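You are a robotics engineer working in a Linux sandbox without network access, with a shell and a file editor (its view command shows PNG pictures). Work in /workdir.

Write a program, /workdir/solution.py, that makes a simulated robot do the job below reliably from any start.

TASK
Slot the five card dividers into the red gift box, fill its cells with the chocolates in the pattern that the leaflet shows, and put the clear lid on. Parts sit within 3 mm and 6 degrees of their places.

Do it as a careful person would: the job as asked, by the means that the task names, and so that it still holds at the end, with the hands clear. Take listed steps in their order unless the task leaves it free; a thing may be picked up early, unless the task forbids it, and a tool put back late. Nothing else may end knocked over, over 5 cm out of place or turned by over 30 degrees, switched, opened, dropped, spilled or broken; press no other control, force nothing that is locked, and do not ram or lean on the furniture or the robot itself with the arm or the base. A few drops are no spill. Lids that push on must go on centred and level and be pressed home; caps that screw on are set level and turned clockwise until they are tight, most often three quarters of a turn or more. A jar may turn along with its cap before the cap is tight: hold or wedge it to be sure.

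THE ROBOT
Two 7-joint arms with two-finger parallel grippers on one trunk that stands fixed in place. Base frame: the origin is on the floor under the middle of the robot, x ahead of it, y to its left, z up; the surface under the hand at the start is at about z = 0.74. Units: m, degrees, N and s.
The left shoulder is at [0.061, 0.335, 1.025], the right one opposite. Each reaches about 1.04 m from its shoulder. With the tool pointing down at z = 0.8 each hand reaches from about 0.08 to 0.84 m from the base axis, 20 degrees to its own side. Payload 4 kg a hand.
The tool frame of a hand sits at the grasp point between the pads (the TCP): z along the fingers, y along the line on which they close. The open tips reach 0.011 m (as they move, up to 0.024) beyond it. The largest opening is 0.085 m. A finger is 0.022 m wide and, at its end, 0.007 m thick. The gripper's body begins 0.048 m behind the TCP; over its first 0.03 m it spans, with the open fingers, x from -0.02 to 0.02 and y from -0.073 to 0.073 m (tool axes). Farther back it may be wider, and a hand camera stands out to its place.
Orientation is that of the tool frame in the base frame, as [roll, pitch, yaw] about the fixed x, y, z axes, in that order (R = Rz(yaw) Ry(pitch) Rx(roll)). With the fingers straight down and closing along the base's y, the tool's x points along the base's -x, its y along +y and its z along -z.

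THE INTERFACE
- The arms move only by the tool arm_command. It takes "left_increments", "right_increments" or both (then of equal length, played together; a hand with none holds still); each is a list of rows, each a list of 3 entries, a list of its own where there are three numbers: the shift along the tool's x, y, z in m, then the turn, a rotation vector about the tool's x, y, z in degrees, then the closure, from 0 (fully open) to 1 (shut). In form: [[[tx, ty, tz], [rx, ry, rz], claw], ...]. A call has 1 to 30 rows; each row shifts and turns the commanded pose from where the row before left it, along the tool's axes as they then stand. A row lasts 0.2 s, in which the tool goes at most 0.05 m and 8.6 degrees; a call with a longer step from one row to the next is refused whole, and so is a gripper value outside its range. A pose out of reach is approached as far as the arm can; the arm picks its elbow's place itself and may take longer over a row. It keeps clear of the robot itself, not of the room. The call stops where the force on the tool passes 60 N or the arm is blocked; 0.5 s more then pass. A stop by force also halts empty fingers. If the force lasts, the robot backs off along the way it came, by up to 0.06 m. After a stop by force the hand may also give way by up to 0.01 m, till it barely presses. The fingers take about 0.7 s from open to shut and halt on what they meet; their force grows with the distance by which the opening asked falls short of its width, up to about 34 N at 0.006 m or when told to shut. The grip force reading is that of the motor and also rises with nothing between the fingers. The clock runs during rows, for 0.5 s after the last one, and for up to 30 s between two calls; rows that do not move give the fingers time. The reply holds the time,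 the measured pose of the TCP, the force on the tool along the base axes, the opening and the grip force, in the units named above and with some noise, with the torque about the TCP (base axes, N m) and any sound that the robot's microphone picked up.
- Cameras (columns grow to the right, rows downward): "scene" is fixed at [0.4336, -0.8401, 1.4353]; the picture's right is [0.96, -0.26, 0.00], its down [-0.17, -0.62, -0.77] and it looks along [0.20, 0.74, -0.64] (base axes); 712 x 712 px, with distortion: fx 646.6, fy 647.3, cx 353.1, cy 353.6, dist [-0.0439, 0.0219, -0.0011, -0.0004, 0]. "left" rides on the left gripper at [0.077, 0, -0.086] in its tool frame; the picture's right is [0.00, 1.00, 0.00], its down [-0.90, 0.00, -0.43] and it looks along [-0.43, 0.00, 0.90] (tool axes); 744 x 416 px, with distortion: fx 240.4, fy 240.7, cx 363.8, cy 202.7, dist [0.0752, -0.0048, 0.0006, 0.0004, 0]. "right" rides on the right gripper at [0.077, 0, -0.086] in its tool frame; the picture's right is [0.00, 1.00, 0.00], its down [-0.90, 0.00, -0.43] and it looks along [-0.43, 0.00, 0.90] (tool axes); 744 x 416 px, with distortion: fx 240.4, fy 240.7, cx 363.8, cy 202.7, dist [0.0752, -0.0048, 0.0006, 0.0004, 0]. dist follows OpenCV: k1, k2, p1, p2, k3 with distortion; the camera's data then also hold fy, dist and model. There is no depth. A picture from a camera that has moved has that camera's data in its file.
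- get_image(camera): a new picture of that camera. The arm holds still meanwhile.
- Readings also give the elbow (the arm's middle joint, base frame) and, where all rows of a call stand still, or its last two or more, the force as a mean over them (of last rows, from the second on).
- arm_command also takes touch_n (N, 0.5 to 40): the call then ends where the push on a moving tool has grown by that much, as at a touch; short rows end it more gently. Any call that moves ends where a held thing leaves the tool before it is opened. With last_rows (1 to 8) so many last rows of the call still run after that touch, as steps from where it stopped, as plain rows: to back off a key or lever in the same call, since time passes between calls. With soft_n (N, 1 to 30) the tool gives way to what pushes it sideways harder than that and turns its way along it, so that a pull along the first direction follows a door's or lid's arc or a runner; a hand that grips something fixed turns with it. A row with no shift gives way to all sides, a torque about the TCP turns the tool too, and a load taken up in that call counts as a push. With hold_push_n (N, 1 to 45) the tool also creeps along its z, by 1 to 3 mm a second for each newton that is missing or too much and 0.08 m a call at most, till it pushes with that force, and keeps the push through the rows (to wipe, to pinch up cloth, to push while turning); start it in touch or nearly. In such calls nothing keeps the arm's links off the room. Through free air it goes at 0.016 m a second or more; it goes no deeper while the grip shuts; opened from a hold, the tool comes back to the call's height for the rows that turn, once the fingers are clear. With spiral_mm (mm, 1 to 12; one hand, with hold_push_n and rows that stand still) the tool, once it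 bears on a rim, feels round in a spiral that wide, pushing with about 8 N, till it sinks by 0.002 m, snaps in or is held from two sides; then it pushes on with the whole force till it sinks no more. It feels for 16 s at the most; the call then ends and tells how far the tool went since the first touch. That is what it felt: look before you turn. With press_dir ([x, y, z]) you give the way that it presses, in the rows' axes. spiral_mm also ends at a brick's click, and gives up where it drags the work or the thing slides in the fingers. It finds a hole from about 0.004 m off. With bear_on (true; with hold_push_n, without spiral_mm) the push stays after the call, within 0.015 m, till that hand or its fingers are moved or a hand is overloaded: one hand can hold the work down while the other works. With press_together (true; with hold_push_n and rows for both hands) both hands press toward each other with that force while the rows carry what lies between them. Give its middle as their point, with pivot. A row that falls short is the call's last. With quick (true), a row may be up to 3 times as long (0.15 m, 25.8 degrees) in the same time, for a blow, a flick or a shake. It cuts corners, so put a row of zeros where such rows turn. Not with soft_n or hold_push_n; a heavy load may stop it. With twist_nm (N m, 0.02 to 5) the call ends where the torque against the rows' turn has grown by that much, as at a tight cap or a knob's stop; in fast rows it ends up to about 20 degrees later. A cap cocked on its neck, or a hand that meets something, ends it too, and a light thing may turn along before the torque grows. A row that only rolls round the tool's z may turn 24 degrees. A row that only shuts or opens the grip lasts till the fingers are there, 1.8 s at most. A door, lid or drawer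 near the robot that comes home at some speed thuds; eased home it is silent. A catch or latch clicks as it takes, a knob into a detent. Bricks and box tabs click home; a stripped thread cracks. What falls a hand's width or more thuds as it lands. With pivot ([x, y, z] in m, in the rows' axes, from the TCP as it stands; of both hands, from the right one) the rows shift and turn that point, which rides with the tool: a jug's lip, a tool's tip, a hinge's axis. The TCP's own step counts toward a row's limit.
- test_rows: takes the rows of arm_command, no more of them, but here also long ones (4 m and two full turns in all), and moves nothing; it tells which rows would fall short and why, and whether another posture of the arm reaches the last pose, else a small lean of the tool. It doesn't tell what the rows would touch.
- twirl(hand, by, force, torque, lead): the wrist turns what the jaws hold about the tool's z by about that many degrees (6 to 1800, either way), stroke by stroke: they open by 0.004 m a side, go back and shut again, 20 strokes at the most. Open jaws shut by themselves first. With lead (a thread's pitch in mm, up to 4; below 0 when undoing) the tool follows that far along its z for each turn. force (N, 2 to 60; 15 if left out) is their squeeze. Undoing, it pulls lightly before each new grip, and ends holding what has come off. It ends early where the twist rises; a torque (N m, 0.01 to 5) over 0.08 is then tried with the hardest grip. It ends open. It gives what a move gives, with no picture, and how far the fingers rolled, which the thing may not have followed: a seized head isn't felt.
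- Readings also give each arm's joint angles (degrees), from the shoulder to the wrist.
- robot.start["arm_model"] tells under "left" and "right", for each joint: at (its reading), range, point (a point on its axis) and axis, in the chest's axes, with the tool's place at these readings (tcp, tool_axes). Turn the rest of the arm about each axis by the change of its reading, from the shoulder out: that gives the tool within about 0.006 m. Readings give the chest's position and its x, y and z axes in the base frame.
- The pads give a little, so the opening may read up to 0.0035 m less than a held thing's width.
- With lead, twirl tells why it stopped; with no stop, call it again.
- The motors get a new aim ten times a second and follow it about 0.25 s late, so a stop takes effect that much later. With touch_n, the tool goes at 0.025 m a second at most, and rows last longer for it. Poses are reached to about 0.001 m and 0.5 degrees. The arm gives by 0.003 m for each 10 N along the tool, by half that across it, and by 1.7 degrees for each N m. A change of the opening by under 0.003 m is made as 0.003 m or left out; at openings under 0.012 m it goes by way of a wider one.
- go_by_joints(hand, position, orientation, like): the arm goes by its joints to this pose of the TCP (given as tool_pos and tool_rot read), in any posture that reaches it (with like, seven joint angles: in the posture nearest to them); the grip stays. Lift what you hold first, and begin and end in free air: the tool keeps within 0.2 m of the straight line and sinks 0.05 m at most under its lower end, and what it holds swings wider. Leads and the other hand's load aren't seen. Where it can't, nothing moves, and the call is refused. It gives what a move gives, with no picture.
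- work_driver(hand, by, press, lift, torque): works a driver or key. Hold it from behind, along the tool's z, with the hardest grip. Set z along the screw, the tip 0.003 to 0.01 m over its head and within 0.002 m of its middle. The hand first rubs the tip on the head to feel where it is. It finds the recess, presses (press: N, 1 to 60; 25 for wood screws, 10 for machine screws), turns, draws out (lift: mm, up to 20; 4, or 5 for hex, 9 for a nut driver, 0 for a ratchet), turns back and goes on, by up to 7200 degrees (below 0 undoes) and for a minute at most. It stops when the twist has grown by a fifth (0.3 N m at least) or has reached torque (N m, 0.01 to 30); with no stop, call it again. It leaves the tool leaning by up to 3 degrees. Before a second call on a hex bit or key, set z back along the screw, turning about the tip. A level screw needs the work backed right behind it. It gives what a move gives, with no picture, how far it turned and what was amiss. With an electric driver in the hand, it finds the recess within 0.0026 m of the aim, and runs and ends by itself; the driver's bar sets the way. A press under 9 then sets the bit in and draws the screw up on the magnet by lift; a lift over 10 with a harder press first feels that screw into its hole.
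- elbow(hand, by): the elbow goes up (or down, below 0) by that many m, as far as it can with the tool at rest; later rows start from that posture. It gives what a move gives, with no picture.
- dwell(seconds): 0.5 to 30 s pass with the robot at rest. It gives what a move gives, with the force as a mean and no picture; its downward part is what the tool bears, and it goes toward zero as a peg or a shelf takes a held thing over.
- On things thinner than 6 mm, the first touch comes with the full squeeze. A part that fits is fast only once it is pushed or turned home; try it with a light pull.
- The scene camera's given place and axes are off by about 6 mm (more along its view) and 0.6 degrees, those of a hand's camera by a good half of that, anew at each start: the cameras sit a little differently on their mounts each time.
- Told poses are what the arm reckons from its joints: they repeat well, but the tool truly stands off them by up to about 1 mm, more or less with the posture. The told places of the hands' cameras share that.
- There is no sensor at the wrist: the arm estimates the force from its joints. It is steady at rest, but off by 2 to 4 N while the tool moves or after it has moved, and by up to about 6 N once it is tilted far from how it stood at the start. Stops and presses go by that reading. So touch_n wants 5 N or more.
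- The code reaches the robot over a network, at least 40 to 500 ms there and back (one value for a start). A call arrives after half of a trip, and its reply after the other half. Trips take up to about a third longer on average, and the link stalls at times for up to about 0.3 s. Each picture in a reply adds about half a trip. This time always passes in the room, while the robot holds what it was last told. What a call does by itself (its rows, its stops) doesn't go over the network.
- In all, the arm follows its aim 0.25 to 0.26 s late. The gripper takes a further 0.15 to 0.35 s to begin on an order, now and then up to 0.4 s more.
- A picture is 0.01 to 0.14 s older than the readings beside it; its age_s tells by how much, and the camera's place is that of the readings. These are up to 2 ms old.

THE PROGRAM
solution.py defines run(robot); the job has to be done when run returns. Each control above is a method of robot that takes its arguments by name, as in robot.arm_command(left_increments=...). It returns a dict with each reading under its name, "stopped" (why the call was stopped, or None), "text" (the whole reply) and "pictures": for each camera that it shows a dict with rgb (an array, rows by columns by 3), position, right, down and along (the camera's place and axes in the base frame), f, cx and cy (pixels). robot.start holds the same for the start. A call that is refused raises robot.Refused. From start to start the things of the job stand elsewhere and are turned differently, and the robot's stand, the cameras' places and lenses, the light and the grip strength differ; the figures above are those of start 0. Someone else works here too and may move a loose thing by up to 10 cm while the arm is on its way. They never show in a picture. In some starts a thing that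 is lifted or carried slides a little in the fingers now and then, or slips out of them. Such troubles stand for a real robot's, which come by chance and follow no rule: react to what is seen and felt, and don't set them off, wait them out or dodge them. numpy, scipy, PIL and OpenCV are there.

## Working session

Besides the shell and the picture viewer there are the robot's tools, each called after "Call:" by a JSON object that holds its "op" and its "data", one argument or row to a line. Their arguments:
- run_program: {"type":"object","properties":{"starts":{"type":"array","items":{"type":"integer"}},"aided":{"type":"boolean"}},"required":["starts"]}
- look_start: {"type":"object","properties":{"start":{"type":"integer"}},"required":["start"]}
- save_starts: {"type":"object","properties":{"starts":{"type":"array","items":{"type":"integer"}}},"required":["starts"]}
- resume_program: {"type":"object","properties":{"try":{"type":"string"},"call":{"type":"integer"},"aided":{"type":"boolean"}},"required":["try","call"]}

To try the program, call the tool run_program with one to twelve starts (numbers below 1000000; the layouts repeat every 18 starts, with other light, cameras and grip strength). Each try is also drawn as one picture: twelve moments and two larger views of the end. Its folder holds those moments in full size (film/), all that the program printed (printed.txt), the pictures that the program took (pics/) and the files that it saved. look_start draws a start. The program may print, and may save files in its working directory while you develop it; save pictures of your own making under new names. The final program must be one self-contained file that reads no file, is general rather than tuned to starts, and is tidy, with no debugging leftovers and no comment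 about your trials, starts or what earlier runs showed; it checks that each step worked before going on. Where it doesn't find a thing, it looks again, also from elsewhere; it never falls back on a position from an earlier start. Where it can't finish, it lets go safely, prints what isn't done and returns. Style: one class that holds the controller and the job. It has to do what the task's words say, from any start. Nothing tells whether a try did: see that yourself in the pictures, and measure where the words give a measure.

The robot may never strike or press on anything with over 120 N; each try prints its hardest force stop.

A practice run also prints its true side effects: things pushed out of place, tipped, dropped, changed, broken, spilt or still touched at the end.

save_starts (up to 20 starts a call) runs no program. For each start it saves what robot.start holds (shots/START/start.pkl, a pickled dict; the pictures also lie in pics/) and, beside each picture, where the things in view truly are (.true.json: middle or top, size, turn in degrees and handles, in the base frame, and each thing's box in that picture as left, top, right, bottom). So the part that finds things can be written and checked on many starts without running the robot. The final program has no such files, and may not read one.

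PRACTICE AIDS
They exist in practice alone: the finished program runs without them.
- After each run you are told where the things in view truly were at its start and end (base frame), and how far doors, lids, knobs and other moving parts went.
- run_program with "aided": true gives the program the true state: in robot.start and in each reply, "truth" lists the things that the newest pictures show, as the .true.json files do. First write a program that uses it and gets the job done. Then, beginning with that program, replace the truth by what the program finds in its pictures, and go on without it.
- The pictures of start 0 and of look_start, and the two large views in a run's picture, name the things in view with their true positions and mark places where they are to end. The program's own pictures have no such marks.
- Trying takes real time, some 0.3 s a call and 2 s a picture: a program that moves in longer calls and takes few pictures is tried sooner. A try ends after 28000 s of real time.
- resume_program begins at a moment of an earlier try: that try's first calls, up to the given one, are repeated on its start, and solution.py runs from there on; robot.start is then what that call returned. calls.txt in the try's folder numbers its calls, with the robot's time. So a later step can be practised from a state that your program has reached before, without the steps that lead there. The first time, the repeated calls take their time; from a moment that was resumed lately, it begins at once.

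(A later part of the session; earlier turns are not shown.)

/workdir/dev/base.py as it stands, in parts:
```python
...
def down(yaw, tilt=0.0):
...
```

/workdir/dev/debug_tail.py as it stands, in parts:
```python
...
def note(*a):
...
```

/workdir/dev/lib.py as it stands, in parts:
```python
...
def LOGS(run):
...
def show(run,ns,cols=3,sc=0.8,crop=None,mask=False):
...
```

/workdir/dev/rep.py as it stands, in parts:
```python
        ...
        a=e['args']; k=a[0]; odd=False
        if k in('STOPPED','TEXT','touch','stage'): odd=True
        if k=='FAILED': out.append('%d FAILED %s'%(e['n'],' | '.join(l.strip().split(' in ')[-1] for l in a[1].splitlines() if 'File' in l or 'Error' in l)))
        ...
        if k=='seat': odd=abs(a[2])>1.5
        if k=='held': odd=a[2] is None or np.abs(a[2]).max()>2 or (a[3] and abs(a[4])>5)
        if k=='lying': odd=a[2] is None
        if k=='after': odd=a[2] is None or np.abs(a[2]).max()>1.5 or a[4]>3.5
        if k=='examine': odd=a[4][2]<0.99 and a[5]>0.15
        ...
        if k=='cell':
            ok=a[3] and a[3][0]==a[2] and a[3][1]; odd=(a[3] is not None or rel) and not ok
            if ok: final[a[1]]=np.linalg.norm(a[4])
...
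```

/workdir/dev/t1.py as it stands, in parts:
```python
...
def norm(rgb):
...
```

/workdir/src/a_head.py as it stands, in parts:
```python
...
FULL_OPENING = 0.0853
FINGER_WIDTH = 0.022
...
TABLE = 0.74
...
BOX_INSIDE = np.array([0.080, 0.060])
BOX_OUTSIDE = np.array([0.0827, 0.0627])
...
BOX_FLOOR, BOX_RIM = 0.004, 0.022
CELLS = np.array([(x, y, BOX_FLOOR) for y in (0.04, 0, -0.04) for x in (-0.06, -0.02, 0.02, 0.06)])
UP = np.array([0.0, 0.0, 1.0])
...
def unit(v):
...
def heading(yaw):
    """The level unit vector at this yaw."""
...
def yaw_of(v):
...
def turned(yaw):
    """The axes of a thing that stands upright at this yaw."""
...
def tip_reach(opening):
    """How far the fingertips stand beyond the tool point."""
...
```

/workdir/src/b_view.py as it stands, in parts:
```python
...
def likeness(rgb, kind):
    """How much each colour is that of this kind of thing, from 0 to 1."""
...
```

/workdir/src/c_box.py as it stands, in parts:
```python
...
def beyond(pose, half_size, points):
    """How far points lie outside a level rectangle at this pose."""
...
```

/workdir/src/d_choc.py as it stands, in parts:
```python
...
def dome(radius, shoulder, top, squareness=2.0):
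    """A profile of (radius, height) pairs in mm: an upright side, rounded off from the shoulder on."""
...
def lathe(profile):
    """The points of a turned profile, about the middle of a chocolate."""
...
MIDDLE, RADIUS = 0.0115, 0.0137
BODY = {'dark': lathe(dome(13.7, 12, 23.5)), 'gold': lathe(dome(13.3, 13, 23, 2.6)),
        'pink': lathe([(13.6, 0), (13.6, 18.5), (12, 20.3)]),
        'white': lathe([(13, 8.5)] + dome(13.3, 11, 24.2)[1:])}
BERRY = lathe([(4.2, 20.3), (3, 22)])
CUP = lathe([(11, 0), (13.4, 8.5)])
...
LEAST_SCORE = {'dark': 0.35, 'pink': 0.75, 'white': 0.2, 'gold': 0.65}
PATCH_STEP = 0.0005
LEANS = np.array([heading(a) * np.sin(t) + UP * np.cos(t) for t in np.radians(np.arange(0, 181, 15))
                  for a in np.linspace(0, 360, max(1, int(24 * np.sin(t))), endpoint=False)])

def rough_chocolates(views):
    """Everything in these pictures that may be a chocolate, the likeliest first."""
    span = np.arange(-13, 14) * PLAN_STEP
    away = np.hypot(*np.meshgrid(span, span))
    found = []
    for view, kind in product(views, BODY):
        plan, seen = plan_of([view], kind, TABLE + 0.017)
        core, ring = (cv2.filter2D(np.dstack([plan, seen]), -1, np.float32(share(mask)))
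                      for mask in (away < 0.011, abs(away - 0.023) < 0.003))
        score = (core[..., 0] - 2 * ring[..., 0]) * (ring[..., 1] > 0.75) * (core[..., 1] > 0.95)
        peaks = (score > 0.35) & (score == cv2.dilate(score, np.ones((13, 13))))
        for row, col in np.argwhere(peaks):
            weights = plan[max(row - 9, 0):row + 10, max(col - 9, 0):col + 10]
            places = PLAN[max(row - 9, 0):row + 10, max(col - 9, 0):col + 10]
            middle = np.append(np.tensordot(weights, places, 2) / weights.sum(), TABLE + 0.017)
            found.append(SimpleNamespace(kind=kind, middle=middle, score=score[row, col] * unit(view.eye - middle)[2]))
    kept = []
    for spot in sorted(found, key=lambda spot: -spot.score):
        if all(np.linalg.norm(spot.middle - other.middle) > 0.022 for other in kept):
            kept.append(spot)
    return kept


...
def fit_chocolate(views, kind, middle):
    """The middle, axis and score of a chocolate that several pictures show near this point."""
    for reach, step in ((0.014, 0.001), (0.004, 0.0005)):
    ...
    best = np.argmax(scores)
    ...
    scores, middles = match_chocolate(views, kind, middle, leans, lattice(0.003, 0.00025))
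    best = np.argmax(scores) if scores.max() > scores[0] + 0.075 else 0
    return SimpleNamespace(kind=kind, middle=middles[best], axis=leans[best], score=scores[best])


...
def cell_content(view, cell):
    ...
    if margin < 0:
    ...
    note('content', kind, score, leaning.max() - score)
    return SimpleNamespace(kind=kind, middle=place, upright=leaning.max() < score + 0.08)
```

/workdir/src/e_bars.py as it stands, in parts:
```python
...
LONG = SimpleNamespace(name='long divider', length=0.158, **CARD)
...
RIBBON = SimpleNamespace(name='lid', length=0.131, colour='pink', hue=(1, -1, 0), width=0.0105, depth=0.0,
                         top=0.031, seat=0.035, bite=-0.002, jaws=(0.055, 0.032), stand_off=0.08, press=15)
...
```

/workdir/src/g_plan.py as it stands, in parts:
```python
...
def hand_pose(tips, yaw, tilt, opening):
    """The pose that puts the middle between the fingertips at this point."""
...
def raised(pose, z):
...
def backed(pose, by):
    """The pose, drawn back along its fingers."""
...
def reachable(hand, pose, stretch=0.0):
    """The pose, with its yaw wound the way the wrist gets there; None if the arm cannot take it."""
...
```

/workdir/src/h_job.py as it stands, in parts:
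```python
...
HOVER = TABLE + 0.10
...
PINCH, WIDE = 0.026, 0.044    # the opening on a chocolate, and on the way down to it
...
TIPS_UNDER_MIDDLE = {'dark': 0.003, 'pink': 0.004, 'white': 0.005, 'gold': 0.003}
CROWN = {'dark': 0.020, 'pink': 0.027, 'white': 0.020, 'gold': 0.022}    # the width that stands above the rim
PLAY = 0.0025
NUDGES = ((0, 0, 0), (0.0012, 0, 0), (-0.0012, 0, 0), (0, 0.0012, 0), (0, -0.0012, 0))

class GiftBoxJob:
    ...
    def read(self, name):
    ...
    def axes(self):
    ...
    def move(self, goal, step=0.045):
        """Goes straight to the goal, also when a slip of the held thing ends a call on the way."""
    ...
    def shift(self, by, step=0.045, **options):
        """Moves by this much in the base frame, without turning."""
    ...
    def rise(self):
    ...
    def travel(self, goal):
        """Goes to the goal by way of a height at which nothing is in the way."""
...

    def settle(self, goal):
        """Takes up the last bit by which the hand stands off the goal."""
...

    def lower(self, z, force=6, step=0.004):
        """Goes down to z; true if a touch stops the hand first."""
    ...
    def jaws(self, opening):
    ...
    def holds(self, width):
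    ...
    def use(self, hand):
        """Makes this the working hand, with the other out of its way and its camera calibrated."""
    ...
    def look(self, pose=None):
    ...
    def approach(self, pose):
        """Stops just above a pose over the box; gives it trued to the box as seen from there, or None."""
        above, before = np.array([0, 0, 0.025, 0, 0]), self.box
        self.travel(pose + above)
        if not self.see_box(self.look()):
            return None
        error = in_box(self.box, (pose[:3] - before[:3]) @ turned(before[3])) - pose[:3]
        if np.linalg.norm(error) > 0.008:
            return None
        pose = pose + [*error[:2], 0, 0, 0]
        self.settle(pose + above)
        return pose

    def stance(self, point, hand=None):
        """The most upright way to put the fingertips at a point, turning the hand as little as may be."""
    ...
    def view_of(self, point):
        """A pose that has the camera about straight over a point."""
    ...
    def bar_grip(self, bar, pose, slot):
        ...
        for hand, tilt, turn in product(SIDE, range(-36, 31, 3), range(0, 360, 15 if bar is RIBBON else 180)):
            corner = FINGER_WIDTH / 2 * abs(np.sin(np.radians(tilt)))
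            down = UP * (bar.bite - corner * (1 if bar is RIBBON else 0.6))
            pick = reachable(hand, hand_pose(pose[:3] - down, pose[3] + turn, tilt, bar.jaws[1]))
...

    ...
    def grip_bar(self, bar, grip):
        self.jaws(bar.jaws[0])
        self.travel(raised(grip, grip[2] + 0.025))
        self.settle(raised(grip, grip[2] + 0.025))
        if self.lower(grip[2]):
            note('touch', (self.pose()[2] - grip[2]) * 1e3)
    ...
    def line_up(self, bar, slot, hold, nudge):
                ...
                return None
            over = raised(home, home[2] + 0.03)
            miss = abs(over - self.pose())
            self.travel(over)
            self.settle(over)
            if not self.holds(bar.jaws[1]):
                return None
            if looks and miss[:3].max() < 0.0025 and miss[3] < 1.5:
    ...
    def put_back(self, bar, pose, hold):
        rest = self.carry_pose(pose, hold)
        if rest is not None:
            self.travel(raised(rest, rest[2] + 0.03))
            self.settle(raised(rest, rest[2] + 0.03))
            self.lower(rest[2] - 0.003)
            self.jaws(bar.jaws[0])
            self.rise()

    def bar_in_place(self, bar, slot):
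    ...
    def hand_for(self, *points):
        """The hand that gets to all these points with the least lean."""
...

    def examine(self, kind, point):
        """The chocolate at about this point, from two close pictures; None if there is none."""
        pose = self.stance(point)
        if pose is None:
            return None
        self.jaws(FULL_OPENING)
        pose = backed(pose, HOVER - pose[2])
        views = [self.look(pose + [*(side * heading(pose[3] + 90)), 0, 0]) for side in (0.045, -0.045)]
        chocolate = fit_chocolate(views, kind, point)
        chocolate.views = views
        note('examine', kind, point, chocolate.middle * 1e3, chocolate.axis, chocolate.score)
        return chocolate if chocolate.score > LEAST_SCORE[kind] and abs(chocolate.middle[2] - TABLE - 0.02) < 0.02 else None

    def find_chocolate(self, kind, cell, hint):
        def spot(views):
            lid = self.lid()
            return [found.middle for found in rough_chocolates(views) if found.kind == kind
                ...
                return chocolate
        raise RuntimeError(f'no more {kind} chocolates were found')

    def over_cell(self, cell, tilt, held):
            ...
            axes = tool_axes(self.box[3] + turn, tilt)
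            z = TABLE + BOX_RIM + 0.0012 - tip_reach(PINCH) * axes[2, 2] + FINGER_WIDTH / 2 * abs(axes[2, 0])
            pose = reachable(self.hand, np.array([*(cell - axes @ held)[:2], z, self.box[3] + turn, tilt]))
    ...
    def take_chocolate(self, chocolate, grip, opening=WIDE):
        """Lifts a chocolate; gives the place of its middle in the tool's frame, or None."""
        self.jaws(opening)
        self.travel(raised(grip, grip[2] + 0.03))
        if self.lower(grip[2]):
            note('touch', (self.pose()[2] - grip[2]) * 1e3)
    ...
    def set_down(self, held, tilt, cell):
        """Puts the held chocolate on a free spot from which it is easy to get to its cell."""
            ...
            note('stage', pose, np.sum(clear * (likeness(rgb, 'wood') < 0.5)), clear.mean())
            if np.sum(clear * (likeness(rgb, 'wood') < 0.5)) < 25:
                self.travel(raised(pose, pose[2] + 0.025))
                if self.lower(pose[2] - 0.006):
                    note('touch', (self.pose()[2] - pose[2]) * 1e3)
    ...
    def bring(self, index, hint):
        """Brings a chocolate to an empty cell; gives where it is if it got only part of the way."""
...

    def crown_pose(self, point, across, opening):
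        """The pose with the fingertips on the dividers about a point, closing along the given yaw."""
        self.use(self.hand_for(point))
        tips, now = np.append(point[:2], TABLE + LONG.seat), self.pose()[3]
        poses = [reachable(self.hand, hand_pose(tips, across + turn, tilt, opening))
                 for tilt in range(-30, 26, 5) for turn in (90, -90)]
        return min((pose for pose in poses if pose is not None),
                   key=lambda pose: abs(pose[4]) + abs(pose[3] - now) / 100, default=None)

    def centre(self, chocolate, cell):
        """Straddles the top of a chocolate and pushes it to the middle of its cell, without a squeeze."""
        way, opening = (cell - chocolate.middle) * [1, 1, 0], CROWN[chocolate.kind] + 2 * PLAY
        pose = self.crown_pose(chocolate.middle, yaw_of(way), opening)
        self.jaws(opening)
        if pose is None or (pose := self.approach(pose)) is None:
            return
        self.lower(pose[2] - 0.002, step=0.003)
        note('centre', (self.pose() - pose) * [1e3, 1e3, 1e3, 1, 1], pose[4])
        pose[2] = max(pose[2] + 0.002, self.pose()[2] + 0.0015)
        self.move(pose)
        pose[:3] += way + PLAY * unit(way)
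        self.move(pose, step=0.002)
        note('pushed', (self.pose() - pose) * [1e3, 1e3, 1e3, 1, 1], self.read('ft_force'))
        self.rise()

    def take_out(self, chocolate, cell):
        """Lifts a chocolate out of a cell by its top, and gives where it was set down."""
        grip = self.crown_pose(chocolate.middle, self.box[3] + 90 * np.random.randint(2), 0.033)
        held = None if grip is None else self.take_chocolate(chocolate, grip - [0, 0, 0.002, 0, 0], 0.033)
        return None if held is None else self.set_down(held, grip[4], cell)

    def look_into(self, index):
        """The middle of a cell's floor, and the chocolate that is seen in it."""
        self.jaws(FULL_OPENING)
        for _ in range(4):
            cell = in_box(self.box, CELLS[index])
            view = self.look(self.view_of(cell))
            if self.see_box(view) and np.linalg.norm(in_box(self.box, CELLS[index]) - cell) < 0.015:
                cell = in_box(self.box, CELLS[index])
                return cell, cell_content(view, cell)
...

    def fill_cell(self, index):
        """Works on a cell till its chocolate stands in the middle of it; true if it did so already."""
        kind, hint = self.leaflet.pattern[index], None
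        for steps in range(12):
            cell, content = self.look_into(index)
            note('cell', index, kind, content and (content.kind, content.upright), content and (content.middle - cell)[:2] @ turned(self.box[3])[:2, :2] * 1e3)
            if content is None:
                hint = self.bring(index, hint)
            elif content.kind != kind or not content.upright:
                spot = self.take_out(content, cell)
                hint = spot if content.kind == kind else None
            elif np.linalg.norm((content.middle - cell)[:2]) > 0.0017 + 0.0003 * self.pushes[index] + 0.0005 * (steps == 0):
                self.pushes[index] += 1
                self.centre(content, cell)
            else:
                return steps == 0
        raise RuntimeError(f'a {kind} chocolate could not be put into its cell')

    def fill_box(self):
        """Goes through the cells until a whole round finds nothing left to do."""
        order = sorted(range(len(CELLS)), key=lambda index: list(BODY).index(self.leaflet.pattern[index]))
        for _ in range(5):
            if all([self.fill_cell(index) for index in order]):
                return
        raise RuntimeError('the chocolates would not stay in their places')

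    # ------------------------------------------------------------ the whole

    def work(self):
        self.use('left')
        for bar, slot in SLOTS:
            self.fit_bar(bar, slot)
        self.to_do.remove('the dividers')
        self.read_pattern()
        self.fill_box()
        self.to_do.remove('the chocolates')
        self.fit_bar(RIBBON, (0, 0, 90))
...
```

```bash
cd /workdir; cat src/c_box.py | sed -n 1,30p; python - <<'E'
p='src/d_choc.py'; s=open(p).read()
s=s.replace("""BODY = {'dark': lathe(dome(13.7, 12, 23.5)), 'gold': lathe(dome(13.3, 13, 23, 2.6)),
        'pink': lathe([(13.6, 0), (13.6, 18.5), (12, 20.3)]),
        'white': lathe([(13, 8.5)] + dome(13.3, 11, 24.2)[1:])}
""","""PROFILE = {'dark': dome(13.7, 12, 23.5), 'gold': dome(13.1, 13, 23, 2.6),
           'pink': [(13.6, 0), (13.6, 18.5), (12, 20.3)], 'white': [(13, 8.5)] + dome(13.3, 11, 24.2)[1:]}
BODY = {kind: lathe(profile) for kind, profile in PROFILE.items()}
""")
s=s.replace("""PATCH_STEP = 0.0005
""","""LEAST_GAIN = {'dark': 0.075, 'pink': 0.06, 'white': 0.09, 'gold': 0.035}    # by which a lean must beat upright
PATCH_STEP = 0.0005
""")
s=s.replace("scores[0] + 0.075 else 0","scores[0] + LEAST_GAIN[kind] else 0")
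s=s.replace("upright=leaning.max() < score + 0.08)","upright=leaning.max() < score + 2 * LEAST_GAIN[kind])")
s=s.replace('''def rough_chocolates(views):''','''def girth(kind, height):
    """A chocolate's radius at this height over its foot."""
    radii, heights = np.transpose(PROFILE[kind]) / 1e3
    return np.interp(height, heights, radii)


def rough_chocolates(views):''')
open(p,'w').write(s)

p='src/h_job.py'; s=open(p).read()
s=s.replace("""CROWN = {'dark': 0.020, 'pink': 0.027, 'white': 0.020, 'gold': 0.022}    # the width that stands above the rim
PLAY = 0.0025
""","""PLAY = 0.003    # between each finger and a chocolate that they straddle
""")
a=s.index("    def examine(self"); b=s.index("    def find_chocolate")
s=s[:a]+'''    def examine(self, kind, point):
        """The chocolate at about this point, from three close pictures; None if there is none."""
        pose = self.stance(point)
        if pose is None:
            return None
        self.jaws(FULL_OPENING)
        views = [self.look(self.view_of(point))]
        pose = backed(pose, HOVER - pose[2])
        views += [self.look(pose + [*(side * heading(pose[3] + 90)), 0, 0]) for side in (0.045, -0.045)]
        chocolate = fit_chocolate(views, kind, point)
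        chocolate.views = views
        note('examine', kind, point, chocolate.middle * 1e3, chocolate.axis, chocolate.score)
        on_table = abs(chocolate.middle[2] - TABLE - 0.02) < 0.02 and beyond(self.box, BOX_OUTSIDE, chocolate.middle) > 0.01
        return chocolate if on_table and chocolate.score > LEAST_SCORE[kind] else None

'''+s[b:]
a=s.index("    def crown_pose(self"); b=s.index("    def look_into")
s=s[:a]+'''    def crown_pose(self, point, across, opening):
        """The pose with the fingertips just clear of the box about a point, closing along the given yaw."""
        self.use(self.hand_for(point))
        corners = point + np.array(list(product((-1, 1), (-1, 1), [0]))) * [opening / 2 + 0.009, 0.012, 0] @ turned(across).T
        floor = BOX_RIM if beyond(self.box, BOX_INSIDE, corners).max() > 0 else LONG.seat
        poses = [reachable(self.hand, hand_pose(np.append(point[:2], TABLE + floor + 0.0013 + corner_drop(tilt)),
                                                across + turn, tilt, opening))
                 for tilt in range(-30, 26, 3) for turn in (90, -90)]
        now = self.pose()[3]
        return min((pose for pose in poses if pose is not None),
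                   key=lambda pose: abs(pose[4]) + abs(pose[3] - now) / 100, default=None)

    def centre(self, chocolate, cell, extra):
        """Straddles the top of a chocolate and pushes it to the middle of its cell, without a squeeze."""
        way = (cell - chocolate.middle) * [1, 1, 0]
        opening = 2 * (girth(chocolate.kind, BOX_RIM - BOX_FLOOR) + PLAY)
        pose = self.crown_pose(chocolate.middle, yaw_of(way), opening)
        self.jaws(opening)
        if pose is not None and (pose := self.approach(pose)) is not None and not self.lower(pose[2]):
            if abs(self.pose()[2] - pose[2]) > 0.0006:
                self.lower(pose[2])
            gap = self.read('opening')
            tips = self.pose()[:3] + tip_reach(gap) * self.axes()[:, 2]
            slack = gap / 2 - girth(chocolate.kind, tips[2] - TABLE - BOX_FLOOR)
            end = pose[:3] + way + (slack + extra) * unit(way)
            note('centre', (self.pose() - pose) * [1e3, 1e3, 1e3, 1, 1], pose[4], (tips[2] - TABLE) * 1e3, slack * 1e3, extra * 1e3)
            for _ in range(2):
                if (end - self.pose()[:3]) @ unit(way) > 0.0006:
                    self.shift((end - self.pose()[:3]) * [1, 1, 0], step=0.002)
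            note('pushed', (self.pose()[:3] - end) * 1e3, self.read('ft_force'))
        self.rise()

    def take_out(self, chocolate, cell, turn):
        """Lifts a chocolate out of a cell by its top, and gives where it was set down."""
        grip = self.crown_pose(chocolate.middle, self.box[3] + turn, 0.033)
        held = None if grip is None else self.take_chocolate(chocolate, grip - [0, 0, 0.002, 0, 0], 0.033)
        return None if held is None else self.set_down(held, grip[4], cell)

'''+s[b:]
a=s.index("    def fill_cell(self"); b=s.index("    # ------------------------------------------------------------ the whole")
s=s[:a]+'''    def fill_cell(self, index):
        """Works on a cell till its chocolate stands in the middle of it; true if it did so already."""
        kind, hint, pushed, extra = self.leaflet.pattern[index], None, np.zeros(3), 0.0
        for steps in range(9):
            cell, content = self.look_into(index)
            note('cell', index, kind, content and (content.kind, content.upright), content and (content.middle - cell)[:2] @ turned(self.box[3])[:2, :2] * 1e3)
            off = None if content is None else (content.middle - cell) * [1, 1, 0]
            if content is None:
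                hint = self.bring(index, hint)
            elif content.kind != kind or not content.upright:
                spot = self.take_out(content, cell, 90 * steps)
                hint = spot if content.kind == kind else None
            elif np.linalg.norm(off) > 0.002 + 0.0001 * self.pushes[index] + 0.0004 * (steps == 0):
                extra, pushed = np.clip(extra - 0.6 * off @ pushed, -0.0025, 0.0025), -unit(off)
                self.pushes[index] += 1
                self.centre(content, cell, extra)
            else:
                return steps == 0
        return False

    def fill_box(self):
        """Goes through the cells until a whole round finds nothing left to do."""
        order = sorted(range(len(CELLS)), key=lambda index: list(BODY).index(self.leaflet.pattern[index]))
        for _ in range(4):
            done, trouble = 0, 'the chocolates would not stay in their places'
            for index in order:
                try:
                    done += self.fill_cell(index)
                except NotFound as missing:    # it may turn up in a wrong cell
                    note('NOTFOUND', str(missing))
                    trouble = str(missing)
            if done == len(CELLS):
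                return
        raise RuntimeError(trouble)

'''+s[b:]
s=s.replace("raise RuntimeError(f'no more {kind} chocolates were found')","raise NotFound(f'no more {kind} chocolates were found')")
s=s.replace("            corner = FINGER_WIDTH / 2 * abs(np.sin(np.radians(tilt)))\n            down = UP * (bar.bite - corner * (1 if bar is RIBBON else 0.6))","            down = UP * (bar.bite - corner_drop(tilt) * (1 if bar is RIBBON else 0.6))")
s=s.replace("tip_reach(PINCH) * axes[2, 2] + FINGER_WIDTH / 2 * abs(axes[2, 0])","tip_reach(PINCH) * axes[2, 2] + corner_drop(tilt)")
s=s.replace("except NotFound as","except LookupError as").replace("raise NotFound(","raise LookupError(")
open(p,'w').write(s)
p='src/a_head.py'; s=open(p).read()
s=s.rstrip('\n')+'''


def corner_drop(tilt):
    """How far a leaning fingertip's corner hangs under its middle."""
    return FINGER_WIDTH / 2 * abs(np.sin(np.radians(tilt)))
'''
open(p,'w').write(s)
E
```

```text
# ---------------------------------------------------------------- the box

def in_box(box, points):
    """Points given in the frame of a thing at the pose (x, y, z, yaw), in the base frame."""
    return np.asarray(points) @ turned(box[3]).T + box[:3]


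def beyond(pose, half_size, points):
    """How far points lie outside a level rectangle at this pose."""
    return np.max(abs((points[..., :2] - pose[:2]) @ turned(pose[3])[:2, :2]) - half_size, axis=-1)


def rough_box(views):
    def stencil(along, across):
        out = np.maximum(along - BOX_INSIDE[0], across - BOX_INSIDE[1])
        return (share(abs(out - 0.005) < 0.005) - share(abs(out + 0.016) < 0.004) / 2
                - share(abs(out - 0.024) < 0.004) / 2)
    (x, y, yaw), score = best_match(plan_of(views, 'red', TABLE + 0.008)[0], stencil)
    return np.array([x, y, TABLE, yaw]) if score > 0.33 else None


def box_outline(view, box, with_rim):
    """Points on the box's outline, and on the inside of its rim, with the way into the red."""
    eye = (view.eye - box[:3]) @ turned(box[3])
    points, ways = [], []
    for axis, sign in product((0, 1), (-1, 1)):
        out = np.eye(3)[axis] * sign
        far, wall = eye @ out, BOX_OUTSIDE[axis]
        shadow = wall + (wall - far) * (BOX_RIM - BOX_FLOOR) / (eye[2] - BOX_RIM)
        if shadow > BOX_FLANGE[axis]:
```

```bash
cd /workdir; python - <<'E'
p='src/h_job.py'; s=open(p).read()
s=s.replace('''    def settle(self, goal):''','''    def reach_over(self, pose, height):
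        """Goes to this height over a pose; false if the arm does not get there."""
        goal = raised(pose, pose[2] + height)
        self.travel(goal)
        self.settle(goal)
        miss = abs(goal - self.pose())
        return miss[:3].max() < 0.004 and miss[3:].max() < 3

    def settle(self, goal):''')
s=s.replace('''        self.travel(raised(grip, grip[2] + 0.025))
        self.settle(raised(grip, grip[2] + 0.025))
        if self.lower(grip[2]):''','''        if self.reach_over(grip, 0.025) and self.lower(grip[2]):''')
s=s.replace('''            over = raised(home, home[2] + 0.03)
            miss = abs(over - self.pose())
            self.travel(over)
            self.settle(over)
            if not self.holds(bar.jaws[1]):
''','''            miss = abs(raised(home, home[2] + 0.03) - self.pose())
            if not (self.reach_over(home, 0.03) and self.holds(bar.jaws[1])):
''')
s=s.replace('''        if rest is not None:
            self.travel(raised(rest, rest[2] + 0.03))
            self.settle(raised(rest, rest[2] + 0.03))
            self.lower(rest[2] - 0.003)
            self.jaws(bar.jaws[0])
            self.rise()
''','''        if rest is None or not self.reach_over(rest, 0.03):
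            raise RuntimeError(f'the {bar.name} could be neither fitted nor put back')
        self.lower(rest[2] - 0.003)
        self.jaws(bar.jaws[0])
        self.rise()
''')
s=s.replace('''        self.travel(raised(grip, grip[2] + 0.03))
        if self.lower(grip[2]):''','''        if self.reach_over(grip, 0.03) and self.lower(grip[2]):''')
s=s.replace('''            if np.sum(clear * (likeness(rgb, 'wood') < 0.5)) < 25:
                self.travel(raised(pose, pose[2] + 0.025))
''','''            if np.sum(clear * (likeness(rgb, 'wood') < 0.5)) < 25 and self.reach_over(pose, 0.025):
''')
s=s.replace('''        above, before = np.array([0, 0, 0.025, 0, 0]), self.box
        self.travel(pose + above)
''','''        before = self.box
        self.travel(raised(pose, pose[2] + 0.025))
''').replace('''        if np.linalg.norm(error) > 0.008:
            return None
        pose = pose + [*error[:2], 0, 0, 0]
        self.settle(pose + above)
        return pose
''','''        pose = pose + [*error[:2], 0, 0, 0]
        return pose if np.linalg.norm(error) < 0.008 and self.reach_over(pose, 0.025) else None
''')
s=s.replace('''        goal = raised(pose, pose[2] + height)
        self.travel(goal)
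        self.settle(goal)
        miss = abs(goal - self.pose())
        return miss[:3].max() < 0.004 and miss[3:].max() < 3

    def settle(self, goal):
        """Takes up the last bit by which the hand stands off the goal."""
        for _ in range(3):
            miss = abs(goal - self.pose())
            if miss[:2].max() < 0.00055 and miss[3:].max() < 0.35:
                return
            self.move(goal)
''','''        goal = raised(pose, pose[2] + height)
        for _ in range(4):
            miss = abs(goal - self.pose())
            if miss[:2].max() < 0.00055 and miss[2] < 0.003 and miss[3:].max() < 0.35:
                return True
            self.travel(goal)
        miss = abs(goal - self.pose())
        return miss[:3].max() < 0.004 and miss[3:].max() < 3
''')
s=s.replace('''"""Goes to this height over a pose; false if the arm does not get there."""''','''"""Goes to this height over a pose, as exactly as may be; false if the arm does not get there."""''')
open(p,'w').write(s)
p='dev/rep.py'; s=open(p).read()
s=s.replace("if k in('STOPPED','TEXT','touch','stage')","if k in('STOPPED','TEXT','touch','stage','JOINTS','REFUSED','NOTFOUND','centre')").replace("(a[3] and abs(a[4])>5)","(a[3] and abs(a[4])>6.5)").replace("np.abs(a[2]).max()>1.5 or a[4]>3.5","np.abs(a[2]).max()>2 or a[4]>5.5").replace("odd=(a[3] is not None or rel) and not ok","odd=(a[3] is not None or rel) and not ok or ok and np.linalg.norm(a[4])>2.4")
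open(p,'w').write(s)
E
grep -n "settle" src/*.py; python dev/build.py
```

```text
1425 lines
```

Call:
{"op": "run_program", "data": {
  "starts": [36,49,40,50,44,47],
  "aided": true
}}

```text
start 36: the program ran to its end; ended at 139 s after 81 calls; force stops 0; side effects: none; picture: runs/023_start36/film.png
truly, at the start (base frame, m): red gift box middle [0.578, 0.036, 0.751], turned 180.0 degrees; long card divider middle [0.621, 0.327, 0.756], turned -98.0 degrees; long card divider middle [0.558, 0.336, 0.756], turned -98.0 degrees; short card divider middle [0.494, 0.344, 0.756], turned -98.0 degrees; short card divider middle [0.526, 0.34, 0.756], turned -98.0 degrees; short card divider middle [0.589, 0.331, 0.756], turned -98.0 degrees; dark chocolate middle [0.464, -0.36, 0.752], turned 159.0 degrees; dark chocolate middle [0.599, -0.319, 0.764], turned 15.0 degrees; dark chocolate middle [0.741, -0.057, 0.752], turned 70.0 degrees; dark chocolate middle [0.636, -0.22, 0.764], turned 30.0 degrees; raspberry chocolate middle [0.659, -0.368, 0.751], turned -161.0 degrees; raspberry chocolate middle [0.739, -0.319, 0.751], turned -47.0 degrees; raspberry chocolate middle [0.602, -0.398, 0.751], turned 58.0 degrees; raspberry chocolate middle [0.521, -0.313, 0.763], turned -77.0 degrees; white truffle middle [0.759, -0.172, 0.752], turned -136.0 degrees; white truffle middle [0.537, -0.409, 0.752], turned -176.0 degrees
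truly, at the end (base frame, m): red gift box middle [0.579, 0.035, 0.751], turned 180.0 degrees; long card divider middle [0.613, 0.329, 0.755], turned -98.0 degrees; long card divider middle [0.579, 0.055, 0.752], turned 180.0 degrees; short card divider middle [0.493, 0.344, 0.756], turned -98.0 degrees; short card divider middle [0.525, 0.34, 0.756], turned -98.0 degrees; short card divider middle [0.588, 0.331, 0.756], turned -98.0 degrees; dark chocolate middle [0.464, -0.36, 0.752], turned 159.0 degrees; dark chocolate middle [0.599, -0.319, 0.764], turned 15.0 degrees; dark chocolate middle [0.741, -0.057, 0.752], turned 70.0 degrees; dark chocolate middle [0.636, -0.22, 0.764], turned 30.0 degrees; raspberry chocolate middle [0.659, -0.368, 0.751], turned -161.0 degrees; raspberry chocolate middle [0.739, -0.319, 0.751], turned -47.0 degrees; raspberry chocolate middle [0.602, -0.398, 0.751], turned 58.0 degrees; raspberry chocolate middle [0.521, -0.313, 0.763], turned -77.0 degrees; white truffle middle [0.759, -0.172, 0.752], turned -136.0 degrees; white truffle middle [0.537, -0.409, 0.752], turned -176.0 degrees
FAILED RuntimeError('no long divider was found that could be taken')

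start 49: the program ran to its end; ended at 977 s after 695 calls; force stops 0; side effects: none; picture: runs/023_start49/film.png
truly, at the start (base frame, m): red gift box middle [0.536, 0.089, 0.751], turned -109.0 degrees; long card divider middle [0.725, 0.319, 0.756], turned -72.0 degrees; long card divider middle [0.664, 0.3, 0.756], turned -72.0 degrees; short card divider middle [0.603, 0.281, 0.756], turned -72.0 degrees; short card divider middle [0.633, 0.29, 0.756], turned -72.0 degrees; short card divider middle [0.694, 0.31, 0.756], turned -72.0 degrees; dark chocolate middle [0.735, -0.093, 0.752], turned -72.0 degrees; dark chocolate middle [0.758, -0.195, 0.752], turned -122.0 degrees; dark chocolate middle [0.563, -0.141, 0.764], turned 79.0 degrees; dark chocolate middle [0.731, -0.249, 0.752], turned 38.0 degrees; raspberry chocolate middle [0.503, -0.212, 0.751], turned -97.0 degrees; raspberry chocolate middle [0.464, -0.067, 0.751], turned 176.0 degrees; raspberry chocolate middle [0.569, -0.06, 0.751], turned 140.0 degrees; raspberry chocolate middle [0.644, -0.293, 0.763], turned -117.0 degrees; white truffle middle [0.57, -0.382, 0.752], turned -152.0 degrees; white truffle middle [0.459, -0.283, 0.752], turned -60.0 degrees
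truly, at the end (base frame, m): red gift box middle [0.536, 0.086, 0.751], turned -110.0 degrees; long card divider middle [0.518, 0.094, 0.752], turned -110.0 degrees; long card divider middle [0.556, 0.08, 0.752], turned -110.0 degrees; short card divider middle [0.523, 0.049, 0.752], turned -20.0 degrees; short card divider middle [0.55, 0.125, 0.752], turned -20.0 degrees; dark chocolate middle [0.529, 0.068, 0.756], turned -53.0 degrees; dark chocolate middle [0.594, 0.129, 0.756], turned -83.0 degrees; dark chocolate middle [0.543, 0.106, 0.756], turned 113.0 degrees; dark chocolate middle [0.479, 0.042, 0.756], turned 68.0 degrees; raspberry chocolate middle [0.492, 0.082, 0.755], turned -81.0 degrees; raspberry chocolate middle [0.516, 0.031, 0.755], turned 165.0 degrees; raspberry chocolate middle [0.556, 0.142, 0.755], turned 129.0 degrees; raspberry chocolate middle [0.581, 0.092, 0.755], turned -122.0 degrees; white truffle middle [0.506, 0.118, 0.756], turned 171.0 degrees; white truffle middle [0.568, 0.055, 0.756], turned -111.0 degrees; gold praline middle [0.518, 0.157, 0.756], turned 160.0 degrees

start 40: the program ran to its end; ended at 950 s after 631 calls; force stops 0; side effects: none; picture: runs/023_start40/film.png
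truly, at the start (base frame, m): red gift box middle [0.584, 0.142, 0.751], turned -89.0 degrees; long card divider middle [0.656, 0.358, 0.756], turned -74.0 degrees; long card divider middle [0.594, 0.341, 0.756], turned -74.0 degrees; short card divider middle [0.533, 0.323, 0.756], turned -74.0 degrees; short card divider middle [0.564, 0.332, 0.756], turned -74.0 degrees; short card divider middle [0.625, 0.349, 0.756], turned -74.0 degrees; dark chocolate middle [0.443, -0.071, 0.752], turned 41.0 degrees; dark chocolate middle [0.583, -0.093, 0.764], turned -108.0 degrees; dark chocolate middle [0.459, 0.223, 0.752], turned -5.0 degrees; dark chocolate middle [0.449, 0.053, 0.752], turned -159.0 degrees; raspberry chocolate middle [0.456, -0.003, 0.751], turned 87.0 degrees; raspberry chocolate middle [0.637, -0.21, 0.763], turned -71.0 degrees; raspberry chocolate middle [0.508, -0.3, 0.751], turned -129.0 degrees; raspberry chocolate middle [0.539, -0.23, 0.763], turned -81.0 degrees; white truffle middle [0.737, -0.095, 0.752], turned -43.0 degrees; white truffle middle [0.508, -0.158, 0.764], turned 65.0 degrees
truly, at the end (base frame, m): red gift box middle [0.585, 0.137, 0.751], turned -89.0 degrees; long card divider middle [0.606, 0.137, 0.752], turned -89.0 degrees; long card divider middle [0.565, 0.137, 0.752], turned -89.0 degrees; short card divider middle [0.585, 0.177, 0.752], turned 1.0 degrees; short card divider middle [0.586, 0.137, 0.752], turned 1.0 degrees; short card divider middle [0.586, 0.097, 0.752], turned 1.0 degrees; dark chocolate middle [0.546, 0.077, 0.756], turned 33.0 degrees; dark chocolate middle [0.623, 0.198, 0.756], turned -83.0 degrees; dark chocolate middle [0.585, 0.158, 0.756], turned -68.0 degrees; dark chocolate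 middle [0.585, 0.118, 0.756], turned -149.0 degrees; raspberry chocolate middle [0.625, 0.157, 0.755], turned 115.0 degrees; raspberry chocolate middle [0.586, 0.077, 0.755], turned -76.0 degrees; raspberry chocolate middle [0.584, 0.198, 0.755], turned -176.0 degrees; raspberry chocolate middle [0.547, 0.117, 0.755], turned -89.0 degrees; white truffle middle [0.627, 0.118, 0.756], turned 24.0 degrees; white truffle middle [0.545, 0.155, 0.756], turned 61.0 degrees

start 50: the program ran to its end; ended at 908 s after 547 calls; force stops 0; side effects: none; picture: runs/023_start50/film.png
truly, at the start (base frame, m): red gift box middle [0.435, 0.193, 0.751], turned 109.0 degrees; long card divider middle [0.733, 0.3, 0.756], turned -74.0 degrees; long card divider middle [0.671, 0.283, 0.756], turned -74.0 degrees; short card divider middle [0.609, 0.266, 0.756], turned -74.0 degrees; short card divider middle [0.64, 0.275, 0.756], turned -74.0 degrees; short card divider middle [0.702, 0.292, 0.756], turned -74.0 degrees; dark chocolate middle [0.488, -0.195, 0.752], turned -128.0 degrees; dark chocolate middle [0.729, -0.191, 0.752], turned 91.0 degrees; dark chocolate middle [0.505, -0.026, 0.752], turned -37.0 degrees; dark chocolate middle [0.563, -0.376, 0.752], turned 7.0 degrees; raspberry chocolate middle [0.572, -0.018, 0.751], turned -56.0 degrees; raspberry chocolate middle [0.734, -0.36, 0.751], turned -123.0 degrees; raspberry chocolate middle [0.73, -0.093, 0.751], turned 177.0 degrees; raspberry chocolate middle [0.474, -0.321, 0.751], turned -115.0 degrees; white truffle middle [0.781, -0.31, 0.754], turned -118.0 degrees; white truffle middle [0.565, -0.262, 0.764], turned 109.0 degrees
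truly, at the end (base frame, m): red gift box middle [0.436, 0.192, 0.751], turned 109.0 degrees; long card divider middle [0.455, 0.198, 0.752], turned -71.0 degrees; long card divider middle [0.417, 0.185, 0.752], turned -71.0 degrees; short card divider middle [0.435, 0.192, 0.752], turned -161.0 degrees; short card divider middle [0.422, 0.23, 0.752], turned -161.0 degrees; short card divider middle [0.449, 0.153, 0.752], turned -161.0 degrees; dark chocolate middle [0.442, 0.174, 0.756], turned -128.0 degrees; dark chocolate middle [0.455, 0.261, 0.756], turned 67.0 degrees; dark chocolate middle [0.43, 0.21, 0.756], turned -34.0 degrees; dark chocolate middle [0.417, 0.123, 0.756], turned 48.0 degrees; raspberry chocolate middle [0.404, 0.161, 0.755], turned -51.0 degrees; raspberry chocolate middle [0.467, 0.224, 0.755], turned -120.0 degrees; raspberry chocolate middle [0.416, 0.248, 0.755], turned 150.0 degrees; raspberry chocolate middle [0.456, 0.136, 0.755], turned -109.0 degrees; white truffle middle [0.479, 0.186, 0.756], turned -159.0 degrees; white truffle middle [0.392, 0.198, 0.756], turned 107.0 degrees

start 44: the program ran to its end; ended at 744 s after 516 calls; force stops 0; side effects: none; picture: runs/023_start44/film.png
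truly, at the start (base frame, m): red gift box middle [0.596, -0.077, 0.751], turned -86.0 degrees; long card divider middle [0.699, 0.245, 0.756], turned -66.0 degrees; long card divider middle [0.64, 0.219, 0.756], turned -66.0 degrees; short card divider middle [0.582, 0.193, 0.756], turned -66.0 degrees; short card divider middle [0.611, 0.206, 0.756], turned -66.0 degrees; short card divider middle [0.67, 0.232, 0.756], turned -66.0 degrees; dark chocolate middle [0.506, -0.391, 0.757], turned -149.0 degrees; dark chocolate middle [0.736, -0.42, 0.752], turned -72.0 degrees; dark chocolate middle [0.472, -0.124, 0.752], turned 51.0 degrees; dark chocolate middle [0.445, -0.39, 0.752], turned 104.0 degrees; raspberry chocolate middle [0.757, -0.357, 0.751], turned 10.0 degrees; raspberry chocolate middle [0.568, -0.466, 0.751], turned -83.0 degrees; raspberry chocolate middle [0.485, -0.212, 0.751], turned -159.0 degrees; raspberry chocolate middle [0.763, -0.119, 0.751], turned -141.0 degrees; white truffle middle [0.496, -0.442, 0.752], turned -64.0 degrees; white truffle middle [0.676, -0.283, 0.764], turned -37.0 degrees
truly, at the end (base frame, m): red gift box middle [0.598, -0.076, 0.751], turned -86.0 degrees; long card divider middle [0.618, -0.074, 0.752], turned -86.0 degrees; long card divider middle [0.578, -0.077, 0.752], turned -86.0 degrees; short card divider middle [0.598, -0.076, 0.752], turned 4.0 degrees; short card divider middle [0.595, -0.036, 0.752], turned 4.0 degrees; short card divider middle [0.601, -0.116, 0.752], turned 4.0 degrees; dark chocolate middle [0.563, -0.14, 0.756], turned -118.0 degrees; dark chocolate middle [0.633, -0.014, 0.756], turned -88.0 degrees; dark chocolate middle [0.596, -0.057, 0.756], turned 50.0 degrees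; dark chocolate middle [0.598, -0.097, 0.756], turned 96.0 degrees; raspberry chocolate middle [0.635, -0.054, 0.755], turned 4.0 degrees; raspberry chocolate middle [0.592, -0.016, 0.755], turned -32.0 degrees; raspberry chocolate middle [0.559, -0.1, 0.755], turned -160.0 degrees; raspberry chocolate middle [0.602, -0.137, 0.755], turned -163.0 degrees; white truffle middle [0.638, -0.094, 0.756], turned -93.0 degrees; white truffle middle [0.556, -0.059, 0.756], turned -37.0 degrees

start 47: the program ran to its end; ended at 797 s after 559 calls; force stops 0; side effects: none; picture: runs/023_start47/film.png
truly, at the start (base frame, m): red gift box middle [0.595, 0.063, 0.751], turned 21.0 degrees; long card divider middle [0.718, 0.292, 0.756], turned -95.0 degrees; long card divider middle [0.655, 0.298, 0.756], turned -95.0 degrees; short card divider middle [0.591, 0.304, 0.756], turned -95.0 degrees; short card divider middle [0.623, 0.301, 0.756], turned -95.0 degrees; short card divider middle [0.686, 0.295, 0.756], turned -95.0 degrees; dark chocolate middle [0.491, -0.232, 0.752], turned 71.0 degrees; dark chocolate middle [0.437, 0.03, 0.752], turned -158.0 degrees; dark chocolate middle [0.615, -0.323, 0.764], turned -116.0 degrees; dark chocolate middle [0.447, -0.136, 0.752], turned -27.0 degrees; raspberry chocolate middle [0.544, -0.087, 0.756], turned 166.0 degrees; raspberry chocolate middle [0.656, -0.417, 0.751], turned 176.0 degrees; raspberry chocolate middle [0.757, -0.243, 0.751], turned -78.0 degrees; raspberry chocolate middle [0.583, -0.409, 0.751], turned -27.0 degrees; white truffle middle [0.665, -0.068, 0.752], turned -166.0 degrees; white truffle middle [0.493, -0.3, 0.752], turned -8.0 degrees
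truly, at the end (base frame, m): red gift box middle [0.596, 0.062, 0.751], turned 21.0 degrees; long card divider middle [0.603, 0.044, 0.752], turned -159.0 degrees; long card divider middle [0.589, 0.081, 0.752], turned -159.0 degrees; short card divider middle [0.633, 0.077, 0.752], turned -69.0 degrees; short card divider middle [0.596, 0.062, 0.752], turned -69.0 degrees; short card divider middle [0.558, 0.048, 0.752], turned -69.0 degrees; dark chocolate middle [0.577, 0.057, 0.756], turned 67.0 degrees; dark chocolate middle [0.666, 0.047, 0.756], turned 160.0 degrees; dark chocolate middle [0.615, 0.069, 0.756], turned -121.0 degrees; dark chocolate middle [0.526, 0.079, 0.756], turned -19.0 degrees; raspberry chocolate middle [0.629, 0.032, 0.755], turned 19.0 degrees; raspberry chocolate middle [0.652, 0.083, 0.755], turned 141.0 degrees; raspberry chocolate middle [0.564, 0.093, 0.755], turned -81.0 degrees; raspberry chocolate middle [0.54, 0.041, 0.755], turned -19.0 degrees; white truffle middle [0.601, 0.107, 0.756], turned -129.0 degrees; white truffle middle [0.592, 0.018, 0.756], turned -6.0 degrees
```

```bash
cd /workdir; python dev/rep.py 023
```

```text
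== 023_start36
40 STOPPED stopped in row 3 (left hand): the held thing left the tool; the commanded pose is now the measured one
44 after long divider None None None
53 lying long divider None None None
81 lying long divider None None None
81 FAILED run | work | fit_bar | take_bar | raise RuntimeError(f'no {bar.name} was found that could be taken') | RuntimeError: no long divider was found that could be taken
END t=139 cpu=5
drops  | pushes 0 | worst final 0.0 | surveys 5
== 023_start40
26 seat long divider 15.3 [-1.0, 0.6, -1.0]
29 held long divider [0.329, 0.189, 0.0, 0.002] True 12.6
30 seat long divider 8.7 [-0.4, 0.5, 0.8]
34 held long divider [0.281, 0.997, 0.0, -0.022] True 17.7
36 seat long divider 4.9 [0.3, 1.1, 0.0]
53 held long divider None None None
115 STOPPED stopped in row 3 (left hand): the held thing left the tool; the commanded pose is now the measured one
119 after short divider None None None
283 examine gold [0.632, 0.032, 0.757] [633.6, 36.1, 755.0] [0.259, 0.966, 0.0] 0.962
283 grip 6.1 [0.6, 0.0, 0.8, 265.0, 0.0] -62.0
291 TEXT left hand out of reach, approached as far as the arm can: row 1 (row 1: the arm would meet the robot's body; short by 0.028 m
292 stage [0.4, 0.1, 0.8, 200.0, -62.0] 35.0 1.0
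295 stage [0.4, 0.1, 0.8, 220.0, -62.0] 0.0 1.0
301 touch -1.1
319 STOPPED stopped in row 2 (left hand): the held thing left the tool; the commanded pose is now the measured one
630 after lid [0.2, 2.4, 0.0, -0.3] True 1.7
END t=950 cpu=77
drops d0.0 d0.8 d0.8 d1.5 g0.4 g1.4 p1.0 p0.6 p1.4 p0.0 w1.6 w1.5 | pushes 0 | worst final 2.2 | surveys 5
== 023_start44
48 held long divider None None None
142 grip 5.4 [0.5, -0.4, 0.8, -170.0, 0.0] None
160 cell 0 dark ('dark', np.True_) [6.0, -3.9]
167 centre [-0.581, -0.011, 0.23, 0.149, -0.0] 0.0 23.5 4.1 0.0
END t=744 cpu=61
drops d7.2 d1.5 d1.1 d0.8 g1.3 g0.8 p1.3 p1.1 p1.8 p1.3 w1.3 w1.6 | pushes 1 | worst final 1.8 | surveys 2
== 023_start47
406 examine pink [0.518, 0.02, 0.757] [539.6, 40.4, 755.0] [0.0, -0.129, -0.992] 1.1
470 cell 2 white ('white', True) [3.0, 0.1]
479 centre [0.517, -0.163, 0.976, 0.286, -0.3] 0.0 22.3 3.0 0.0
549 held lid [-0.6, 1.4, 0.0, -3.5] True 1.7
END t=797 cpu=72
drops d1.3 d1.5 d0.6 d0.0 g1.4 g1.2 p0.8 p1.1 p1.3 p1.3 w3.0 w0.7 | pushes 1 | worst final 1.6 | surveys 3
== 023_start49
53 held long divider None None None
56 seat long divider 8.7 [-0.4, -0.4, 3.2]
60 held long divider None None None
62 seat long divider 8.4 [-0.3, 0.6, 0.8]
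68 held long divider None None None
126 STOPPED stopped in row 3 (left hand): the held thing left the tool; the commanded pose is now the measured one
131 after short divider None None None
134 lying short divider None None None
152 seat short divider 9.3 [0.7, 1.0, 4.1]
157 held short divider [-0.813, -0.15, 0.0, 0.017] True -7.1
160 seat short divider 9.0 [0.1, 0.4, 2.6]
163 held short divider [-1.433, 0.056, 0.0, 0.036] True -9.5
165 seat short divider 9.6 [0.1, 0.7, 3.0]
168 held short divider [0.551, 0.296, 0.0, -0.003] True -8.9
169 seat short divider 9.4 [0.2, -0.9, 2.6]
174 held short divider [2.3, -1.0, 0.0, -0.0] True -5.9
179 seat short divider 8.8 [0.9, 0.3, 1.2]
199 seat short divider 13.6 [0.5, 0.0, 1.7]
343 cell 11 dark ('dark', np.True_) [2.3, -1.3]
350 centre [-0.34, -0.314, -0.07, 0.014, 0.2] 0.0 23.2 4.1 0.0
363 examine gold [0.733, -0.327, 0.757] [737.1, -328.5, 753.5] [0.992, 0.129, 0.0] 1.0
363 grip 4.7 [0.7, -0.3, 0.8, -172.6, 5.0] -62.0
...
427 touch -0.23
571 gripped 22.4 [0.6, 0.0, 17.9]
END t=977 cpu=77
drops d1.3 d0.0 d1.3 d2.7 g0.8 g0.0 p0.8 p0.6 p0.8 p0.8 w0.8 w1.6 | pushes 1 | worst final 1.6 | surveys 4
== 023_start50
416 centre [0.234, 0.492, -0.033, 0.165, -0.0] 0.0 23.3 3.7 0.0
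455 examine white [0.779, -0.31, 0.757] [780.7, -309.2, 755.5] [-0.941, 0.153, 0.302] 0.663
455 grip 4.6 [0.8, -0.3, 0.8, -179.3, -55.0] 17.2
463 JOINTS None [-1.9, 16.0, -16.9, 97.4, 4.8, 67.4, -16.2] 777.0
465 stage [0.5, 0.1, 0.8, -200.0, 17.2] 0.0 1.0
468 touch 3.7
END t=908 cpu=64
drops d0.9 d1.5 d1.0 d1.2 g0.6 g1.3 p0.5 p0.8 p0.6 p2.2 w0.6 w0.7 | pushes 1 | worst final 1.5 | surveys 2
```

```bash
cd /workdir/dev; grep -v "^[0-9]* \(content\|rim\|cell\)" ../runs/023_start36/notes.txt | cut -c1-150 | head -24; python - <<'E'
from lib import *
L=LOGS('023_start36')
for e in L:
    if e['kind']=='arm' and 34<=e['n']<=46: r=e['reading']; print(e['n'],np.round(r['left_tool_pos'],3),r['left_opening'],r['left_grasp_force'],r['stopped'] and r['stopped'][:40])
    if e['kind']=='pic' and e['n'] in (53,81): print(e['n'],[t for t in e['truth'] if 'long' in t['name']])
show('023_start36',[47,53,81],3,0.85)
E
```

```text
15 lying long divider [557.3, 334.4, 764.0, 82.3] True 3.8
19 bite long divider 2.4 [0.6, 0.3, 0.8, 82.3, 0.0]
23 held long divider [-0.096, -0.764, 0.0, -0.088] True 4.4
24 seat long divider 0.259 [-2.2, -0.4, 0.7]
25 pressed long divider 0.359 [-1.7, -0.2, 0.4]
29 after long divider [0.114, 0.218, 0.0, -0.048] True 4.0
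32 lying long divider [620.8, 326.2, 764.0, 82.1] True 3.9
34 lying long divider [620.7, 326.3, 764.0, 82.3] True 3.3
39 bite long divider 2.4 [0.6, 0.3, 0.8, 262.3, 0.0]
40 STOPPED stopped in row 3 (left hand): the held thing left the tool; the commanded pose is now the measured one
44 after long divider None None None
53 lying long divider None None None
81 lying long divider None None None
81 FAILED Traceback (most recent call last):
  File "solution.py", line 1418, in run
    else: JOB[0].work()
          ~~~~~~~~~~~^^
  File "solution.py", line 1352, in work
    self.fit_bar(bar, slot)
    ~~~~~~~~~~~~^^^^^^^^^^^
  File "solution.py", line 1101, in fit_bar
    hint, hold = self.take_bar(bar, slot, hint)
                 ~~~~~~~~~~~~~^^^^^^^^^^^^^^^^^
  File "solution.py", line 1014, in take_bar
35 [0.621 0.326 0.842] 0.0139 0.1 None
36 [0.621 0.326 0.839] 0.0139 0.0 None
37 [0.621 0.327 0.806] 0.0139 0.0 None
38 [0.621 0.326 0.781] 0.0139 0.0 None
39 [0.62  0.326 0.781] 0.0024 31.3 None
40 [0.621 0.326 0.84 ] 0.0 28.2 stopped in row 3 (left hand): the held t
41 [0.577 0.015 0.84 ] 0.0 29.0 None
42 [0.578 0.015 0.806] 0.0 29.0 None
43 [0.578 0.015 0.806] 0.0848 0.1 None
45 [0.578 0.015 0.84 ] 0.0848 0.1 None
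46 [0.419 0.17  1.02 ] 0.0848 0.0 None
53 [{'name': 'long card divider', 'centre': [0.613, 0.329, 0.755], 'size': [0.158, 0.002, 0.016], 'yaw': -98.0, 'tilt': 90, 'foot_top_z': [0.754, 0.756]}, {'name': 'long card divider', 'centre': [0.579, 0.055, 0.752], 'size': [0.158, 0.002, 0.016], 'yaw': 180.0, 'tilt': 0, 'foot_top_z': [0.744, 0.76]}]
81 [{'name': 'long card divider', 'centre': [0.613, 0.329, 0.755], 'size': [0.158, 0.002, 0.016], 'yaw': -98.0, 'tilt': 90, 'foot_top_z': [0.754, 0.756]}, {'name': 'long card divider', 'centre': [0.579, 0.055, 0.752], 'size': [0.158, 0.002, 0.016], 'yaw': 180.0, 'tilt': 0, 'foot_top_z': [0.744, 0.76]}]
```

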